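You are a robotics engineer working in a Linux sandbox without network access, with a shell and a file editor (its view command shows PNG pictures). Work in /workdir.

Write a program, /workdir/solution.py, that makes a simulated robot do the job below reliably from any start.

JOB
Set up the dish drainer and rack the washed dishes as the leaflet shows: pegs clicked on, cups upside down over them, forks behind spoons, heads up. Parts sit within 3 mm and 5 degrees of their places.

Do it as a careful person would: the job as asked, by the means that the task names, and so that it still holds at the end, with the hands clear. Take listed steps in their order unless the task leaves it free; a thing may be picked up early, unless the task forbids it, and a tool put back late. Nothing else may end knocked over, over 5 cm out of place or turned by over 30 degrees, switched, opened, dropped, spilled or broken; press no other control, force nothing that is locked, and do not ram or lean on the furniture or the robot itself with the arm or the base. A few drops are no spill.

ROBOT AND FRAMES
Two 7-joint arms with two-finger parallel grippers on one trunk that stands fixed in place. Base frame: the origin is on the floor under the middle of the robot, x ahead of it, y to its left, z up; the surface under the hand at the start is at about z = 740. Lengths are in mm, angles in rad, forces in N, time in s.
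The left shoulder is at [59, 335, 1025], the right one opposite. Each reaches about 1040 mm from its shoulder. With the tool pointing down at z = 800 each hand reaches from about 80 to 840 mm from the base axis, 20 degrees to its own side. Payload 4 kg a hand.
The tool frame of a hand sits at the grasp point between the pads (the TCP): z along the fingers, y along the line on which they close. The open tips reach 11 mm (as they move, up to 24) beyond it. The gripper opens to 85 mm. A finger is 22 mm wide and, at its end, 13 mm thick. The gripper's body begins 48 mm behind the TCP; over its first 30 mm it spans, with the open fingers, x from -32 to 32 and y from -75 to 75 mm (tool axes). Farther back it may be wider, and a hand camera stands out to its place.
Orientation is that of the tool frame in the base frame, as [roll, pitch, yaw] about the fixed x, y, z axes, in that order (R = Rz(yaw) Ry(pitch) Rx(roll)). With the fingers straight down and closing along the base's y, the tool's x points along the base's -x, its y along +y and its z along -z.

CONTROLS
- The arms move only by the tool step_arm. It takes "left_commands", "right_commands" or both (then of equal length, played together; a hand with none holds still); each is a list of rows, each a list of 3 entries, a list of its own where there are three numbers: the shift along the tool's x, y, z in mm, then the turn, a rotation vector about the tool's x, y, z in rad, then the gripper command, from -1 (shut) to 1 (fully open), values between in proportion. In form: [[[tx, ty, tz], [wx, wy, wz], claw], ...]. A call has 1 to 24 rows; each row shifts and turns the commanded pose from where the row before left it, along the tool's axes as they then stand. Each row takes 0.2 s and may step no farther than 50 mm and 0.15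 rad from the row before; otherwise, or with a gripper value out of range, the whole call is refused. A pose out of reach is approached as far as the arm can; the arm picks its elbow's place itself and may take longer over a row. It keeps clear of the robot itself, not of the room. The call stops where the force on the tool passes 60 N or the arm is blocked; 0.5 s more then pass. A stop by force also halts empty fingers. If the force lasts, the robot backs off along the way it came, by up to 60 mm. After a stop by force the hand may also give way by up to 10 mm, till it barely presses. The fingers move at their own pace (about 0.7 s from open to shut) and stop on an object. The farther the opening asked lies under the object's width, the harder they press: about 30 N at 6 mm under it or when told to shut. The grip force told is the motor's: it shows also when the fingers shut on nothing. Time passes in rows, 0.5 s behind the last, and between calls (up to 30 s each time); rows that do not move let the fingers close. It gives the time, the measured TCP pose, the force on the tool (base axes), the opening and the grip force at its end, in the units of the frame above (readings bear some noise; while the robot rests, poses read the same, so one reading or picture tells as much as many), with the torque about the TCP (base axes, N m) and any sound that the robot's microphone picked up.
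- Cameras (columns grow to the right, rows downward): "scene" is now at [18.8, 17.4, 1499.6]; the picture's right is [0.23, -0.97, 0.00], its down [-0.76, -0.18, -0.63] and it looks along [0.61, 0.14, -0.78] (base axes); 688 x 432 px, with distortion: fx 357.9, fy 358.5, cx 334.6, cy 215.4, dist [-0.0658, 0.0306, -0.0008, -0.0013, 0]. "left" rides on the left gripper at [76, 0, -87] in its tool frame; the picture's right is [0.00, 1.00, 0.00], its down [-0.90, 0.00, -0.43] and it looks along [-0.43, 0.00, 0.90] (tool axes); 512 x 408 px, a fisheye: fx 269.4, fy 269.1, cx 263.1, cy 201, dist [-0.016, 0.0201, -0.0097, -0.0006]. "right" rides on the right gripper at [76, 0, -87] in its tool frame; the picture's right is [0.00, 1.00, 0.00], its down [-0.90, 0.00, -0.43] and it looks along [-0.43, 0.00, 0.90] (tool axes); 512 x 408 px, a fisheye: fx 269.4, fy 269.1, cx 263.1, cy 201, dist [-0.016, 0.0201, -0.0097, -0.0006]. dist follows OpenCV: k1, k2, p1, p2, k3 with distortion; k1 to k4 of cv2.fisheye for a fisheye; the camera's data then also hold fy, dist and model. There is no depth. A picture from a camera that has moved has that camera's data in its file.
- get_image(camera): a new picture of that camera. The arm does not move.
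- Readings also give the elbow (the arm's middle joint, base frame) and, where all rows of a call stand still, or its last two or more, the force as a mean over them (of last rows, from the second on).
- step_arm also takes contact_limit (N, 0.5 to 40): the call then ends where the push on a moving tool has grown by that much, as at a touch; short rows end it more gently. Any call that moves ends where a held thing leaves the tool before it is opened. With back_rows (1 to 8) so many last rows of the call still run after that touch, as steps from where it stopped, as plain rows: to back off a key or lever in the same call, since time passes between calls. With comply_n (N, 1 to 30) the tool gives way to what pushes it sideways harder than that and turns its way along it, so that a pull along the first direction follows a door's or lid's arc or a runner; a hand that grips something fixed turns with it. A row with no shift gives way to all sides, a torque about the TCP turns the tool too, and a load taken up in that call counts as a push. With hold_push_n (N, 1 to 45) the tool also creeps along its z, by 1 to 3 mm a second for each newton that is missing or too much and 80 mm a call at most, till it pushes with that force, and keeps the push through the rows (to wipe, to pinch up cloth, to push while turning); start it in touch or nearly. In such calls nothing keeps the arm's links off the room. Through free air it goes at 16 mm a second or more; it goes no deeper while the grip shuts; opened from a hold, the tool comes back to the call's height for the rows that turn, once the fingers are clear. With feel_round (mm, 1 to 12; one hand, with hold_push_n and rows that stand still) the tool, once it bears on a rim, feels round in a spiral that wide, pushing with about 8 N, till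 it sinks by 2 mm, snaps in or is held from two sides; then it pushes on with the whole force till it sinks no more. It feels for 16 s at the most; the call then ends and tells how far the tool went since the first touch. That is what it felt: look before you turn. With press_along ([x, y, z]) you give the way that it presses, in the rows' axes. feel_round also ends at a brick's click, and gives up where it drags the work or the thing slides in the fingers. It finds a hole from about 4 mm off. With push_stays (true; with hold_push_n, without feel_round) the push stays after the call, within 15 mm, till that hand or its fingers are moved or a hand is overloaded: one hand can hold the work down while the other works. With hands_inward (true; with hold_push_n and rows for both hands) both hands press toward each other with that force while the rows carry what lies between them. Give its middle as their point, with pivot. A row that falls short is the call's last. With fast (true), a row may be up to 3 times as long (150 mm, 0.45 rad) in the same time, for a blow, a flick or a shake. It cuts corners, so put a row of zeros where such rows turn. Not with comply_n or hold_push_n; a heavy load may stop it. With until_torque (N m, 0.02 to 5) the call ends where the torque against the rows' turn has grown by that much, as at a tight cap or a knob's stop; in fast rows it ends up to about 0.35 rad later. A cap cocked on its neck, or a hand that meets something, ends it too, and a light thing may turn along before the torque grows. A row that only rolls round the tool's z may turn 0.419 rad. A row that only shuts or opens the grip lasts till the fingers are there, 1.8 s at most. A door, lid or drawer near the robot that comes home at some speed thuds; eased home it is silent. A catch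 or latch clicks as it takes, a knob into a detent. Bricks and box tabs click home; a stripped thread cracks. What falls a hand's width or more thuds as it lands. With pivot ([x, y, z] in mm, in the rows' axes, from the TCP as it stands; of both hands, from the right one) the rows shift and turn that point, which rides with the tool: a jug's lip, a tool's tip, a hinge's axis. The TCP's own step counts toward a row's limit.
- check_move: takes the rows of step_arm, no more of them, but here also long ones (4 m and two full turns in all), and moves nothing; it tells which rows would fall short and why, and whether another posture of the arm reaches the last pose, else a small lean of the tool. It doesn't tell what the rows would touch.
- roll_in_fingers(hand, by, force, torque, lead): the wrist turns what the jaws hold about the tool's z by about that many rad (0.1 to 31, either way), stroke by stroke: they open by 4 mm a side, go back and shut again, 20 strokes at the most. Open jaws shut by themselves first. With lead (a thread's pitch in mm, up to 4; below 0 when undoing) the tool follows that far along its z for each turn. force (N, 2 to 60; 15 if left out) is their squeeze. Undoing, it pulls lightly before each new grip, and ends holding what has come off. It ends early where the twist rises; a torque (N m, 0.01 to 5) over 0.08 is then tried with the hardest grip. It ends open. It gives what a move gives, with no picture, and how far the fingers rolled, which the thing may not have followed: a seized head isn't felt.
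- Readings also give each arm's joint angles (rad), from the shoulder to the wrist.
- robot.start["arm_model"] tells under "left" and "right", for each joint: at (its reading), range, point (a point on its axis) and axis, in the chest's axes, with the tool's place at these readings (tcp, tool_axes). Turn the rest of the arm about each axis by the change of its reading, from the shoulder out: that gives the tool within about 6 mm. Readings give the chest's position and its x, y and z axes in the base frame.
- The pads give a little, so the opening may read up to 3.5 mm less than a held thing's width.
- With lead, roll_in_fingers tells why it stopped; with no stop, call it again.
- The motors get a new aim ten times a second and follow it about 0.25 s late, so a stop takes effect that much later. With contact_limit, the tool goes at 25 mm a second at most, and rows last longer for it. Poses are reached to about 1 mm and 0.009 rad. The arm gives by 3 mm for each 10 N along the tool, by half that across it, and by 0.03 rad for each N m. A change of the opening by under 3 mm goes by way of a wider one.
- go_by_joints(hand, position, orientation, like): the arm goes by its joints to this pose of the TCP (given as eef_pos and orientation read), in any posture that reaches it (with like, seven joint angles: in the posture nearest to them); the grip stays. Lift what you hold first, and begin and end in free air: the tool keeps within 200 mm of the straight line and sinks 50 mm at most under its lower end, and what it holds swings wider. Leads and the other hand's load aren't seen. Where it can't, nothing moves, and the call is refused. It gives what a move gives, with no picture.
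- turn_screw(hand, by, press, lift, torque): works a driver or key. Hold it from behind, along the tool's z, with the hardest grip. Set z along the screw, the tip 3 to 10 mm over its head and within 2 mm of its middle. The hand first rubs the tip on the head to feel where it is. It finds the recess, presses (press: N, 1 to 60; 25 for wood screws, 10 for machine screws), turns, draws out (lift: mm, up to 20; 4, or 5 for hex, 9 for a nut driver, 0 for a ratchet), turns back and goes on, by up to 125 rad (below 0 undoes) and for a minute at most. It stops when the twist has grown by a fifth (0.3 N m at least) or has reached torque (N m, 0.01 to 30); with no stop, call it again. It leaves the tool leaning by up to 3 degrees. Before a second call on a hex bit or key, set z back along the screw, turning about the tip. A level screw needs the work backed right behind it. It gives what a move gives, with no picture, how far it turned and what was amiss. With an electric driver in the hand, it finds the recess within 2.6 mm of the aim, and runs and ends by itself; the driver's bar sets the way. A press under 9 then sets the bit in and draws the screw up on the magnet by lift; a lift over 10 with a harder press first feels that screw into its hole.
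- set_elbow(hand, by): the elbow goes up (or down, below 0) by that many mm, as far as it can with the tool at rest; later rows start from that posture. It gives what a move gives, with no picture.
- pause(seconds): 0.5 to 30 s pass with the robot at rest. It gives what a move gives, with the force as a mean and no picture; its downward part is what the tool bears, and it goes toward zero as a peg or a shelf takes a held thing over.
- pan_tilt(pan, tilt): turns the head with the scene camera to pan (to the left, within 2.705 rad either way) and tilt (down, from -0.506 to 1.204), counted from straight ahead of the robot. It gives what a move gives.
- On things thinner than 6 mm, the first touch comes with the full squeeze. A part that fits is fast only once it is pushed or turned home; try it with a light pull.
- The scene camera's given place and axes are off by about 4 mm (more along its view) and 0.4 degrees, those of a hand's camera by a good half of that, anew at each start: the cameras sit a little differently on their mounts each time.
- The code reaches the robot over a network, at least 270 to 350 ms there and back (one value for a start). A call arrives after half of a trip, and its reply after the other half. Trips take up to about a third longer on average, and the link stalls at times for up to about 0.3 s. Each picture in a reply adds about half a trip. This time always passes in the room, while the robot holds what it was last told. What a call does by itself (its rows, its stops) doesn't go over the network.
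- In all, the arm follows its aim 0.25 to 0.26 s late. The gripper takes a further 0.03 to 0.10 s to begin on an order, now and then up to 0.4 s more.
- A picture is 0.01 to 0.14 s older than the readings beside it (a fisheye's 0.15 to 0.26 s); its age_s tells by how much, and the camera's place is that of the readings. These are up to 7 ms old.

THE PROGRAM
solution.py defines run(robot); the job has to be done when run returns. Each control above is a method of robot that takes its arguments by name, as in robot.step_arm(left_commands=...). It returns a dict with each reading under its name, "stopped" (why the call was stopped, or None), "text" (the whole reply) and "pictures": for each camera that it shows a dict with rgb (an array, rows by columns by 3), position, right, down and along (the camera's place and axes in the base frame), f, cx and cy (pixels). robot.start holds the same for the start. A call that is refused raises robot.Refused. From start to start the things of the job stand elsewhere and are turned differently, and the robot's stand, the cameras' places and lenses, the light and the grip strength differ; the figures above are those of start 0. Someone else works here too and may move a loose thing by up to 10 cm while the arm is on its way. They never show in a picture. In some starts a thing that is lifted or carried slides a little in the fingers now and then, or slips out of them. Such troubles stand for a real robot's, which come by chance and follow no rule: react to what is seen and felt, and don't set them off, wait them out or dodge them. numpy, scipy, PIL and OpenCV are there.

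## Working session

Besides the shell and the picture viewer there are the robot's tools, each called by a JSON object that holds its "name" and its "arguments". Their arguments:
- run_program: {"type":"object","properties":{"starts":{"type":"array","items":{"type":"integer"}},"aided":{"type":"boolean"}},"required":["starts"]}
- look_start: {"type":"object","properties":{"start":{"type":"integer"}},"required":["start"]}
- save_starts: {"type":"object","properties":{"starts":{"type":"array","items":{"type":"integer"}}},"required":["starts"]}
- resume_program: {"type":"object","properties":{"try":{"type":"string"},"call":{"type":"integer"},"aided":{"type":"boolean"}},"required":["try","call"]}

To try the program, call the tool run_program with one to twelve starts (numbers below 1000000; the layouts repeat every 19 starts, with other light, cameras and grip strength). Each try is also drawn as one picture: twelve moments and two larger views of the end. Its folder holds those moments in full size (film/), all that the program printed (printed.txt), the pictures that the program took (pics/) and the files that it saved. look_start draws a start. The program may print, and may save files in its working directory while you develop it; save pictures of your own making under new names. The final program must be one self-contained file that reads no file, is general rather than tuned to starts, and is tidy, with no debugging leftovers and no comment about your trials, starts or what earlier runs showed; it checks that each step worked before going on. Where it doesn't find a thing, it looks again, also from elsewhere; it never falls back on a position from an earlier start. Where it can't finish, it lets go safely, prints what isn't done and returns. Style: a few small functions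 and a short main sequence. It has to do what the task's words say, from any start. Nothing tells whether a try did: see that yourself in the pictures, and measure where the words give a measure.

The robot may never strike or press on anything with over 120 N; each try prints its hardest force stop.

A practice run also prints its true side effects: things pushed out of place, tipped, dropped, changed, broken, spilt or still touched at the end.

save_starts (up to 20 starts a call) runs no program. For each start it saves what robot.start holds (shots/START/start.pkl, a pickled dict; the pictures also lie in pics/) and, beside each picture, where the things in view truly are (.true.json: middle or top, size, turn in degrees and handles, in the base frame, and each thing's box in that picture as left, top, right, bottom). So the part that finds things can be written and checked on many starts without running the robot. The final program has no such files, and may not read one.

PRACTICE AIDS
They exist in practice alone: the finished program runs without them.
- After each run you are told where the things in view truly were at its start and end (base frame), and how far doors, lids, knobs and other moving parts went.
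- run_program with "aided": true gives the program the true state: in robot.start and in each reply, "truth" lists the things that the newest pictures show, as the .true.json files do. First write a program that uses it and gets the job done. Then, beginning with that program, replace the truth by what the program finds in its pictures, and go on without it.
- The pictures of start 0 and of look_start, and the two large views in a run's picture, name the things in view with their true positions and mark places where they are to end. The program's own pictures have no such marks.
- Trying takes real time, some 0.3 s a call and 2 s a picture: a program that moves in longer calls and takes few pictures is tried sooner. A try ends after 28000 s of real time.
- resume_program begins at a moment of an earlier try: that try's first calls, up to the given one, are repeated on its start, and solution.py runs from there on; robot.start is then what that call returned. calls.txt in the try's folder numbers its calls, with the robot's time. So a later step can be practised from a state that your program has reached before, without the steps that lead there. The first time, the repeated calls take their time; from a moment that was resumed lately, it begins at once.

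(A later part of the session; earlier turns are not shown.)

```bash
cd /workdir; cat /tmp/bash_jobs.1000/66ece93a5ba4/stdout | tail -60; cat /tmp/bash_jobs.1000/66ece93a5ba4/stderr | tail; wc -l src/*.py
```

```text
031_start10/ff0586_21 peg -> ('peg', [465, -171, 748], [-1, 0, -0.09]) #9:0.79/0.98 12s
031_start10/ff0666_21 cup -> ('cup', [660, -296, 776], [0, 0, -1]) #16:0.89/1.00 12s
031_start10/ff0738_21 cup -> ('cup', [681, -454, 765], [-1, 0, 0.09]) #20:0.87/0.96 11s
031_start11/ff0071_20 plate rack -> ('plate rack', [463, 36, 778], [0, 0, 1]) #12:0.89/0.97 17s
031_start11/ff0077_21 peg -> ('peg', [517, -13, 748], [-1, 0, -0.09]) #21:0.86/0.96 11s
031_start11/ff0077_22 peg -> None #0:0.39/0.96 6s
031_start11/ff0084_22 peg -> None #2:0.26/1.00 7s
031_start11/ff0175_21 cutlery holder -> ('cutlery holder', [761, -274, 770], [-1, 0, 0]) #7:0.93/0.92 11s
031_start11/ff0188_22 peg -> None #10:0.25/1.00 9s
031_start11/ff0386_21 peg -> ('peg', [451, -26, 748], [-1, 0, -0.09]) #10:0.86/0.97 12s
031_start11/ff0386_22 peg -> None #7:0.35/0.70 10s
031_start11/ff0400_22 peg -> None #8:0.25/1.00 10s
031_start11/ff0585_21 peg -> ('peg', [620, 178, 766], [-0.97, -0, 0.25]) #10:0.84/0.96 10s
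031_start11/ff0585_22 peg -> None #20:0.56/0.85 8s
031_start11/ff0667_21 peg -> ('peg', [495, 21, 770], [0, 0, 1]) #20:0.87/0.96 8s
031_start11/ff0667_22 peg -> None #2:0.41/0.97 5s
031_start11/ff0775_21 peg -> ('peg', [543, -161, 748], [-1, 0, -0.09]) #4:0.85/0.96 8s
031_start11/ff0775_22 peg -> None #10:0.63/0.45 7s
031_start11/ff0783_22 peg -> None #7:0.67/0.71 7s
031_start11/ff0812_22 peg -> None  3s
031_start11/ff0874_22 peg -> None #19:0.44/0.54 7s
031_start11/ff0922_22 peg -> None #3:0.70/0.71 7s
031_start11/ff0993_21 plate -> ('plate', [479, 323, 751], [0, 0, 1]) #10:0.99/1.00 7s
031_start11/ff1002_22 peg -> None #3:0.67/0.69 4s
031_start11/ff1013_22 peg -> None #0:0.25/0.99 6s
031_start11/ff1034_22 peg -> None #2:0.24/1.00 6s
031_start11/ff1107_22 peg -> None #11:0.38/0.82 6s
031_start11/ff1119_22 peg -> None #7:0.16/0.79 5s
031_start11/ff1225_22 peg -> None #19:0.30/0.67 7s
031_start12/ff0066_22 plate rack -> ('plate rack', [422, 97, 789], [0.31, 0, 0.95]) #13:0.90/1.00 16s
031_start12/ff0128_22 cutlery holder -> ('cutlery holder', [647, -208, 779], [0, 0, 1]) #10:0.93/1.00 11s
031_start12/ff0184_22 peg -> ('peg', [360, 25, 770], [0, 0, 1]) #0:0.87/0.98 8s
031_start12/ff0252_22 peg -> ('peg', [424, -12, 748], [-1, 0, -0.09]) #12:0.79/0.99 11s
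031_start12/ff0365_22 plate -> ('plate', [410, 308, 751], [0, 0, 1]) #16:0.98/1.00 10s
031_start12/ff0616_22 cup -> ('cup', [590, -316, 776], [0, 0, -1]) #10:0.95/1.00 11s
031_start12/ff0674_22 cup -> ('cup', [621, -248, 765], [-1, 0, 0.09]) #18:0.94/0.96 10s
031_start13/ff0070_22 plate rack -> ('plate rack', [447, 159, 778], [0, 0, 1]) #18:0.89/0.95 16s
031_start13/ff0132_22 cutlery holder -> ('cutlery holder', [754, -183, 780], [-0.01, -0, -1]) #14:0.94/0.98 #12:0.94/0.98 #1:0.94/0.98 9
031_start13/ff0187_22 peg -> ('peg', [464, 81, 770], [0, 0, 1]) #3:0.88/0.98 10s
031_start13/ff0255_22 peg -> ('peg', [500, 70, 763], [-0.91, -0, -0.42]) #7:0.84/0.98 10s
031_start13/ff0321_22 plate -> ('plate', [644, 353, 751], [0, 0, 1]) #5:0.99/1.00 10s
031_start13/ff0384_22 cup -> ('cup', [802, -262, 765], [-1, 0, 0.09]) #6:0.86/0.97 10s
031_start13/ff0444_22 cup -> ('cup', [601, -297, 776], [0, 0, 1]) #12:0.85/1.00 10s
031_start14/ff0068_22 plate rack -> ('plate rack', [478, 162, 778], [0, 0, 1]) #4:0.91/0.99 17s
031_start14/ff0127_22 cutlery holder -> ('cutlery holder', [808, -338, 769], [-1, -0.01, 0.01]) #10:0.95/0.91 #7:0.95/0.91 #21:0.94/0.91 8
031_start14/ff0181_22 peg -> ('peg', [477, 53, 748], [-1, 0, -0.09]) #18:0.77/0.97 12s
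031_start14/ff0251_22 peg -> ('peg', [536, -75, 748], [-1, 0, -0.09]) #0:0.82/0.97 12s
031_start14/ff0316_22 peg -> None #20:0.49/1.00 12s
031_start14/ff0328_22 peg -> None #9:0.65/0.56 10s
031_start14/ff0341_22 peg -> ('peg', [611, 127, 780], [-0.04, -0, 1]) #20:0.60/0.64 8s
031_start14/ff0374_22 plate -> ('plate', [544, 452, 753], [-0.09, 0, 1]) #10:1.00/1.00 7s
031_start14/ff0436_22 cup -> ('cup', [770, -248, 765], [-1, 0, 0.09]) #16:0.88/0.92 7s
031_start14/ff0497_22 cup -> ('cup', [680, -132, 776], [0, 0, 1]) #11:0.82/1.00 8s
031_start15/ff0072_22 plate rack -> ('plate rack', [392, 126, 778], [0, 0, 1]) #0:0.93/0.95 15s
031_start15/ff0133_22 cutlery holder -> ('cutlery holder', [689, -262, 779], [0, 0, 1]) #13:0.94/0.98 9s
031_start15/ff0190_22 peg -> ('peg', [411, -8, 748], [-1, 0, -0.09]) #2:0.87/0.94 7s
031_start15/ff0312_22 plate -> ('plate', [588, 364, 751], [0, 0, 1]) #12:1.00/1.00 7s
031_start15/ff0502_22 cup -> ('cup', [678, -373, 776], [0, 0, -1]) #6:0.90/1.00 7s
031_start15/ff0561_22 cup -> ('cup', [557, -322, 765], [-1, 0, 0.09]) #21:0.87/0.93 7s
105
    return self._map_async(func, iterable, mapstar, chunksize).get()
           ~~~~~~~~~~~~~~~~~~~~~~~~~~~~~~~~~~~~~~~~~~~~~~~~~~~~~~~^^
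    raise self._value
IndexError: list index out of range

real	10m4.439s
user	18m54.590s
sys	0m37.040s
  199 src/a_geometry.py
  158 src/b_models.py
  468 src/c_vision.py
  146 src/d_arm.py
  295 src/e_plan.py
  233 src/f_scene.py
  329 src/g_job.py
 1828 total
019_start2: first complete job (by resumes). dev/dry.py = kinematic dry run over layouts (V=1, K=kinds); all layouts planned OK.
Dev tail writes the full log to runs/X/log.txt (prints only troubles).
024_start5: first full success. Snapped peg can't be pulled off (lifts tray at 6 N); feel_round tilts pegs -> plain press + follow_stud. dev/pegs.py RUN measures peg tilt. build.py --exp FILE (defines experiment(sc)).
029: 4 starts at once all aborted by simulator at 20 min (cause unknown). Plate in-hand: settles 11.5 deg about the pads (Grasp.settling).
```

```bash
cd /workdir; cat src/a_geometry.py src/b_models.py
```

```text
"""Sets up the dish drainer and racks the dishes in the order of the leaflet.

Every thing is a small geometric model. The head camera finds the models on the table, the
hand cameras fit them exactly (on the table, in the fingers and in their places), and a planner
picks grasps that are in reach and clear of the other things. Lengths are in mm, angles in degrees
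(joints in rad), poses are 4 x 4 matrices in the base frame.
"""
import contextlib
import functools
import itertools
from dataclasses import dataclass, field, replace

import cv2
import numpy as np
from scipy.ndimage import gaussian_filter
from scipy.optimize import least_squares
from scipy.spatial import ConvexHull
from scipy.spatial.transform import Rotation

TABLE = 740.0
inv = np.linalg.inv
norm = np.linalg.norm


class Trouble(Exception):
    """A step did not go as planned."""


# ---------------------------------------------------------------- poses

def shift(x=0.0, y=0.0, z=0.0):
    pose = np.eye(4)
    pose[:3, 3] = x, y, z
    return pose


def twist(vector):
    """The pose of a shift (first three entries) and a rotation vector in degrees (last three)."""
    pose = shift(*vector[:3])
    pose[:3, :3] = cv2.Rodrigues(np.radians(np.array(vector[3:], float)))[0]
    return pose


def untwist(pose):
    return np.r_[pose[:3, 3], Rotation.from_matrix(pose[:3, :3]).as_rotvec(degrees=True)]


def turn(x=0.0, y=0.0, z=0.0):
    return twist([0, 0, 0, x, y, z])


def spin(axis, angles):
    """Rotation matrices about the y (1) or z (2) axis."""
    i, j = (axis + 1) % 3, (axis + 2) % 3
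    matrices = np.zeros(np.shape(angles) + (3, 3))
    matrices[..., axis, axis] = 1
    matrices[..., i, i] = matrices[..., j, j] = np.cos(angles)
    matrices[..., j, i], matrices[..., i, j] = np.sin(angles), -np.sin(angles)
    return matrices


def moved(pose, points):
    return np.asarray(points, float) @ pose[:3, :3].T + pose[:3, 3]


def gap(first, second):
    """Distance and angle between two poses."""
    vector = untwist(inv(first) @ second)
    return norm(vector[:3]), norm(vector[3:])


def between(first, second, share):
    return first @ twist(share * untwist(inv(first) @ second))


def heading(pose):
    return np.degrees(np.arctan2(-pose[0, 1], pose[1, 1]))


def ramp(values, low, high):
    return np.clip((values - low) / (high - low), 0, 1)


# ---------------------------------------------------------------- shapes

def box(xs, ys, zs):
    return np.array(list(itertools.product(xs, ys, zs)), float)


def ring(radius, z, x=0.0, y=0.0, count=24):
    angles = np.linspace(0, 2 * np.pi, count, endpoint=False)
    return np.c_[x + radius * np.cos(angles), y + radius * np.sin(angles), np.full(count, z)]


def cone(r0, z0, r1, z1, x=0.0, y=0.0):
    count = 8 if max(r0, r1) < 6 else 20
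    return np.r_[ring(r0, z0, x, y, count), ring(r1, z1, x, y, count)]


def loop(points):
    return list(zip(points, np.roll(points, -1, axis=0)))


def rectangle(xs, ys, z):
    return loop([(xs[0], ys[0], z), (xs[1], ys[0], z), (xs[1], ys[1], z), (xs[0], ys[1], z)])


def box_edges(xs, ys, zs):
    uprights = [((x, y, zs[0]), (x, y, zs[1])) for x in xs for y in ys]
    return rectangle(xs, ys, zs[0]) + rectangle(xs, ys, zs[1]) + uprights


class Shape:
    """Convex solids, with what a camera sees of them: straight lines, the flanks of upright cones
    (r0, z0, r1, z1, x, y), and level rims (radius, z, normals) that show where just one normal faces the eye."""

    def __init__(self, solids, lines=(), flanks=(), rims=()):
        self.solids = [np.asarray(solid, float) for solid in solids]
        self.hulls = [ConvexHull(solid) for solid in self.solids]
        self.planes = [np.unique(hull.equations.round(5), axis=0) for hull in self.hulls]
        self.lines, self.flanks, self.rims = lines, flanks, rims
        self.corners = np.concatenate(self.solids)
        self.low, self.high = self.corners.min(0), self.corners.max(0)
        self.middle = (self.low + self.high) / 2
        self.radius = norm(self.corners - self.middle, axis=1).max()

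    def skin(self):
        """Points all over the surface."""
        points = []
        for hull in self.hulls:
            spacing = np.clip(hull.area ** 0.5 / 12, 5, 18)
            for a, b, c in hull.points[hull.simplices]:
                steps = int(max(norm(b - a), norm(c - a), norm(c - b)) / spacing) + 1
                i, j = np.triu_indices(steps + 1)
                points.append(a + np.outer(i, b - a) / steps + np.outer(steps - j, c - a) / steps)
        points = np.concatenate(points)
        return points[np.unique((points / 4).round(), axis=0, return_index=True)[1]]

    def distances(self, points):
        """The distances of the points from the solids, negative inside."""
        return np.min([(points @ planes[:, :3].T + planes[:, 3]).max(1) for planes in self.planes], axis=0)

    def distance(self, points, limit=60.0):
        """The least of the distances, or the limit."""
        points = points[((points > self.low - limit) & (points < self.high + limit)).all(1)]
        return min(limit, self.distances(points).min()) if len(points) else limit

    def hides(self, points, eye, margin):
        """Which of the points lie behind a solid, grown by margin, as seen from the eye."""
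        hidden = np.zeros(len(points), bool)
        for planes in self.planes:
            height = points @ planes[:, :3].T + planes[:, 3] - margin
            rate = (eye - points) @ planes[:, :3].T + 1e-9
            enter = np.where(rate < 0, -height / rate, 0).max(1).clip(0)
            leave = np.where(rate > 0, -height / rate, 1).min(1).clip(None, 0.85)
            hidden |= enter < leave
        return hidden

    def edges(self, eye, spacing):
        """Points on the edges that show from the eye, and the edges' directions there."""
        lines = list(self.lines)
        for r0, z0, r1, z1, x, y in self.flanks:
            slope = (r1 - r0) / (z1 - z0)
            cosine = (r0 + slope * (eye[2] - z0)) / max(np.hypot(eye[0] - x, eye[1] - y), 1e-6)
            for side in (-1, 1) if abs(cosine) < 1 else ():
                angle = np.arctan2(eye[1] - y, eye[0] - x) + side * np.arccos(cosine)
                out = np.array([np.cos(angle), np.sin(angle), 0])
                lines.append([(x, y, z0) + r0 * out, (x, y, z1) + r1 * out])
        for radius, z, normals in self.rims:
            circle = ring(radius, z, count=72)
            facing = np.c_[circle[:, :2] @ eye[:2] / radius - radius, eye[2] - circle[:, 2]] @ np.transpose(normals) > 0
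            lines += list(itertools.compress(loop(circle), facing.sum(1) == 1))
        lines = np.array(lines, float)
        spans = lines[:, 1] - lines[:, 0]
        lengths = norm(spans, axis=1)
        marks = np.arange(spacing / 2, lengths.sum(), spacing)
        index = np.searchsorted(lengths.cumsum(), marks)
        directions = spans[index] / lengths[index, None]
        points = lines[index, 1] - directions * (lengths.cumsum()[index] - marks)[:, None]
        shown = ~self.hides(points, eye, -0.4)
        return points[shown], directions[shown]


class Assembly(Shape):
    """Parts, each a (shape, pose), that move as one."""

    def __init__(self, parts):
        super().__init__([moved(pose, solid) for shape, pose in parts for solid in shape.solids])
        self.parts = parts

    def edges(self, eye, spacing):
        found = [(pose, *shape.edges(moved(inv(pose), eye), spacing)) for shape, pose in self.parts]
        points = np.concatenate([moved(pose, points) for pose, points, _ in found])
        directions = np.concatenate([directions @ pose[:3, :3].T for pose, _, directions in found])
        shown = ~self.hides(points, eye, -0.4)
        return points[shown], directions[shown]


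# ---------------------------------------------------------------- the things
# The drainer's frame has its origin on the table under its middle, x to the back and y to the left.

FLOOR = 8.0
STUDS = [(-66.0, y) for y in (120, 40, -40, -120)]
STUD_TOP = 17.0
RACK_PLACE = shift(48, 74, FLOOR)
HOLDER_PLACE = shift(48, -86, FLOOR)
DOWELS = [(x, y) for x in (-32, 32) for y in (-64, -32, 0, 32, 64)]
CELLS = [(x, y) for x in (13.75, -13.75) for y in (34.3, 0, -34.3)]


def walls(xs, ys, top, thick=3):
    return ([box((x - thick * (x == xs[1]), x + thick * (x == xs[0])), ys, (0, top)) for x in xs]
            + [box(xs, (y - thick * (y == ys[1]), y + thick * (y == ys[0])), (0, top)) for y in ys])


def drainer_shape():
    tall, low = ((14.6, 81.4), (-143.6, -28.4), 23), ((5.5, 90.5), (-2.5, 150.5), 12)
    solids = [box((-110, 110), (-165, 165), (0, FLOOR))] + walls((-110, 110), (-165, 165), 18)
    solids += walls(*tall) + walls(*low) + [cone(4, FLOOR, 4, STUD_TOP, x, y) for x, y in STUDS]
    rim = [((x, -153, 18), (x, 153, 18)) for x in (-110, 110)] + [((-98, y, 18), (98, y, 18)) for y in (-165, 165)]
    studs = [line for x, y in STUDS for line in loop(ring(4, STUD_TOP, x, y))]
    return Shape(solids, rim + studs + rectangle(*tall))


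def leaflet_shape():
    outline = loop([(0, -210, 4), (0, 210, 4), (153, 210, 264), (153, -210, 264)])
    return Shape([np.r_[box((0, 170), (-210, 210), (0,)), box((153, 170), (-210, 210), (264,))]], outline)


def rest_shape():
    rails = [box((x, x + 10), (-127, 127), (0, 14)) for x in (-72, 0)]
    return Shape(rails + [box((-62, 0), (y, y + 10), (0, 10)) for y in (-126, 116)])


def rack_shape():
    bars = [((x - 6, x + 6), (-72, 72), (0, 12)) for x in (-32, 32)]
    bars += [((-26, 26), (y - 6, y + 6), (0, 12)) for y in (-66, 66)]
    dowels = [(2.5, 12, 2.5, 76, x, y) for x, y in DOWELS]
    lines = rectangle((-38, 38), (-72, 72), 12) + rectangle((-26, 26), (-60, 60), 12)
    return Shape([box(*bar) for bar in bars] + [cone(*dowel) for dowel in dowels], lines, dowels)


def holder_shape():
    outside = (-29, 29), (-53, 53), (0, 78)
    mouths = [line for x, y in CELLS for line in rectangle((x - 12.3, x + 12.3), (y - 15.7, y + 15.7), 78)]
    return Shape([box(*outside)], box_edges(*outside) + mouths)


def round_shape(profile, circles=()):
    """A turned shape from its profile of (radius, height); the circles show as edges besides its outline."""
    flanks = [(*low, *high, 0, 0) for low, high in zip(profile, profile[1:])]
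    normals = [(0, -1)] + [(z1 - z0, r0 - r1) for r0, z0, r1, z1, _, _ in flanks] + [(0, 1)]
    rims = [(*corner, normals[i:i + 2]) for i, corner in enumerate(profile)]
    lines = [line for circle in circles for line in loop(ring(*circle, count=72))]
    return Shape([cone(*flank) for flank in flanks], lines, flanks, rims)


def cutlery_shape(head, outline):
    """The handle's end is the origin; z runs up to the head and y across the width."""
    handle = (-4, 4), (-5.7, 5.7), (0, 93)
    neck = [((0, y, 95), (0, y, 113)) for y in (-3, 3)]
    slab = np.r_[[(x, y, z) for x in (-1.5, 1.5) for _, y, z in head]]
    solids = [box(*handle), box((-1.5, 1.5), (-3, 3), (93, 114)), slab]
    return Shape(solids, box_edges(*handle) + neck + outline)


def fork_shape():
    sides = [[(0, s * 3, 113.5), (0, s * 10.5, 120.5), (0, s * 10.5, 128), (0, s * 9.3, 155)] for s in (-1, 1)]
    outline = [line for side in sides for line in zip(side, side[1:])]
    outline += [((0, y + s * 1.4, 129), (0, y + s * 0.7, 155)) for y in (-2.9, 2.9) for s in (-1, 1)]
    return cutlery_shape(sides[0] + sides[1], outline)


def spoon_shape():
    bowl = [(0, 13 * y, 134.5 + 20.5 * z) for y, z, _ in ring(1, 0)]
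    return cutlery_shape(bowl, loop(bowl))


def plate_shape():
    inner, outer = ring(49, 12.5, count=16), ring(64.5, 20.5, count=16)
    sectors = np.stack([inner, outer, np.roll(inner, 1, 0), np.roll(outer, 1, 0)], 1)
    solids = [cone(40, 0, 49, 14)] + [np.r_[sector, sector + (0, 0, 1.5)] for sector in sectors]
    return Shape(solids, rims=[(62, 20.6, [(-1, 1)]), (64.5, 23, [(1, -1)])])


@dataclass(eq=False)
class Kind:
    """A sort of thing. Stances are the ways it stands ready, mishaps the ways it may lie after a fall;
    each is a pose over the table with the range of headings to look for."""
    name: str
    count: int
    colour: str
    shape: Shape
    stances: list
    mishaps: list = field(default_factory=list)


UPRIGHT = np.eye(4)
ROUND, HALF_TURN, FULL_TURN = (0, 1), (-90, 90), (-180, 180)
FLAT = shift(-77.5, 0, 4) @ turn(y=90)
CUP_OVER = shift(z=72) @ turn(x=180)
ON_REST = shift(z=14) @ FLAT
DRAINER = Kind('drainer', 1, 'grey', drainer_shape(), [(UPRIGHT, (-48, 49))])
LEAFLET = Kind('leaflet', 1, 'pale', leaflet_shape(), [])
REST = Kind('cutlery rest', 1, 'beech', rest_shape(), [])
PLATE = Kind('plate', 4, 'white', plate_shape(), [(UPRIGHT, ROUND)])
CUP = Kind('cup', 4, 'blue', round_shape([(21.2, 0), (23.2, 2.8), (28.9, 72)], [(21.2, 0), (25.9, 72)]),
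           [(UPRIGHT, ROUND), (CUP_OVER, ROUND)], [(shift(-36, 0, 22) @ turn(y=84.8), FULL_TURN)])
HOLDER = Kind('cutlery holder', 1, 'pale', holder_shape(), [(UPRIGHT, HALF_TURN)])
FORK = Kind('fork', 3, 'pale', fork_shape(), [(ON_REST, (-45, 46))], [(FLAT, FULL_TURN)])
SPOON = Kind('spoon', 3, 'pale', spoon_shape(), FORK.stances, FORK.mishaps)
CUTLERY = [FORK, SPOON]
PEG = Kind('peg', 4, 'pale', round_shape([(11, 0), (9.6, 12), (8, 12.7), (6.3, 54), (3.1, 60)], [(8, 12.7)]),
           [(UPRIGHT, ROUND)], [(shift(-27, 0, 11) @ turn(y=95), FULL_TURN)])
RACK = Kind('plate rack', 1, 'beech', rack_shape(), [(UPRIGHT, HALF_TURN)])
TURNED = [PLATE, CUP, PEG]


@dataclass(eq=False)
class Thing:
    """grain is the size of a pixel in the best picture of the thing."""
    kind: Kind
    pose: np.ndarray
    placed: bool = False
    grain: float = np.inf
    fallen: bool = False

    @property
    def middle(self):
        return moved(self.pose, self.kind.shape.middle)


def finger_tip(opening):
    """How far the finger tips reach beyond the TCP."""
    return np.sqrt(57.15 ** 2 - (opening / 2 - 5.5) ** 2) - 33.0


@functools.lru_cache(maxsize=None)
def hand_shape(*openings):
    """The gripper with its camera and wrist in the tool frame, with fingers at each of the openings."""
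    solids = [np.r_[box((-20, 20), (-13, 13), (-48,)), box((-32, 32), (-41, 41), (-78, -95))],
              cone(38, -150, 38, -95), cone(42, -310, 42, -150), box((-57, -35), (-18, 18), (-120, -81)),
              box((35, 98), (-18, 18), (-117, -89)), box((30, 83), (-48, 48), (-173, -147))]
    for opening, side in itertools.product(openings, (-1, 1)):
        tip, half = finger_tip(opening), opening / 2
        knuckle = np.interp(opening, [0, 40, 85], [55, 60, 61]), np.interp(opening, [0, 40, 85], [-63, -73, -87])

        def plate(width, *corners):
            return [(x, side * y, z) for x in (-width, width) for y, z in corners]
        solids += [plate(11, (half, tip), (half + 9.5, tip), (half + 13, tip - 6), (half + 13, tip - 38),
                         (half, tip - 38)),
                   plate(17, (half + 2, tip - 38), (half + 13, tip - 30), (half + 37, tip - 33),
                         (knuckle[0] + 7, knuckle[1]), (knuckle[0], knuckle[1] - 7), (8, -80))]
    return Shape(solids)
```

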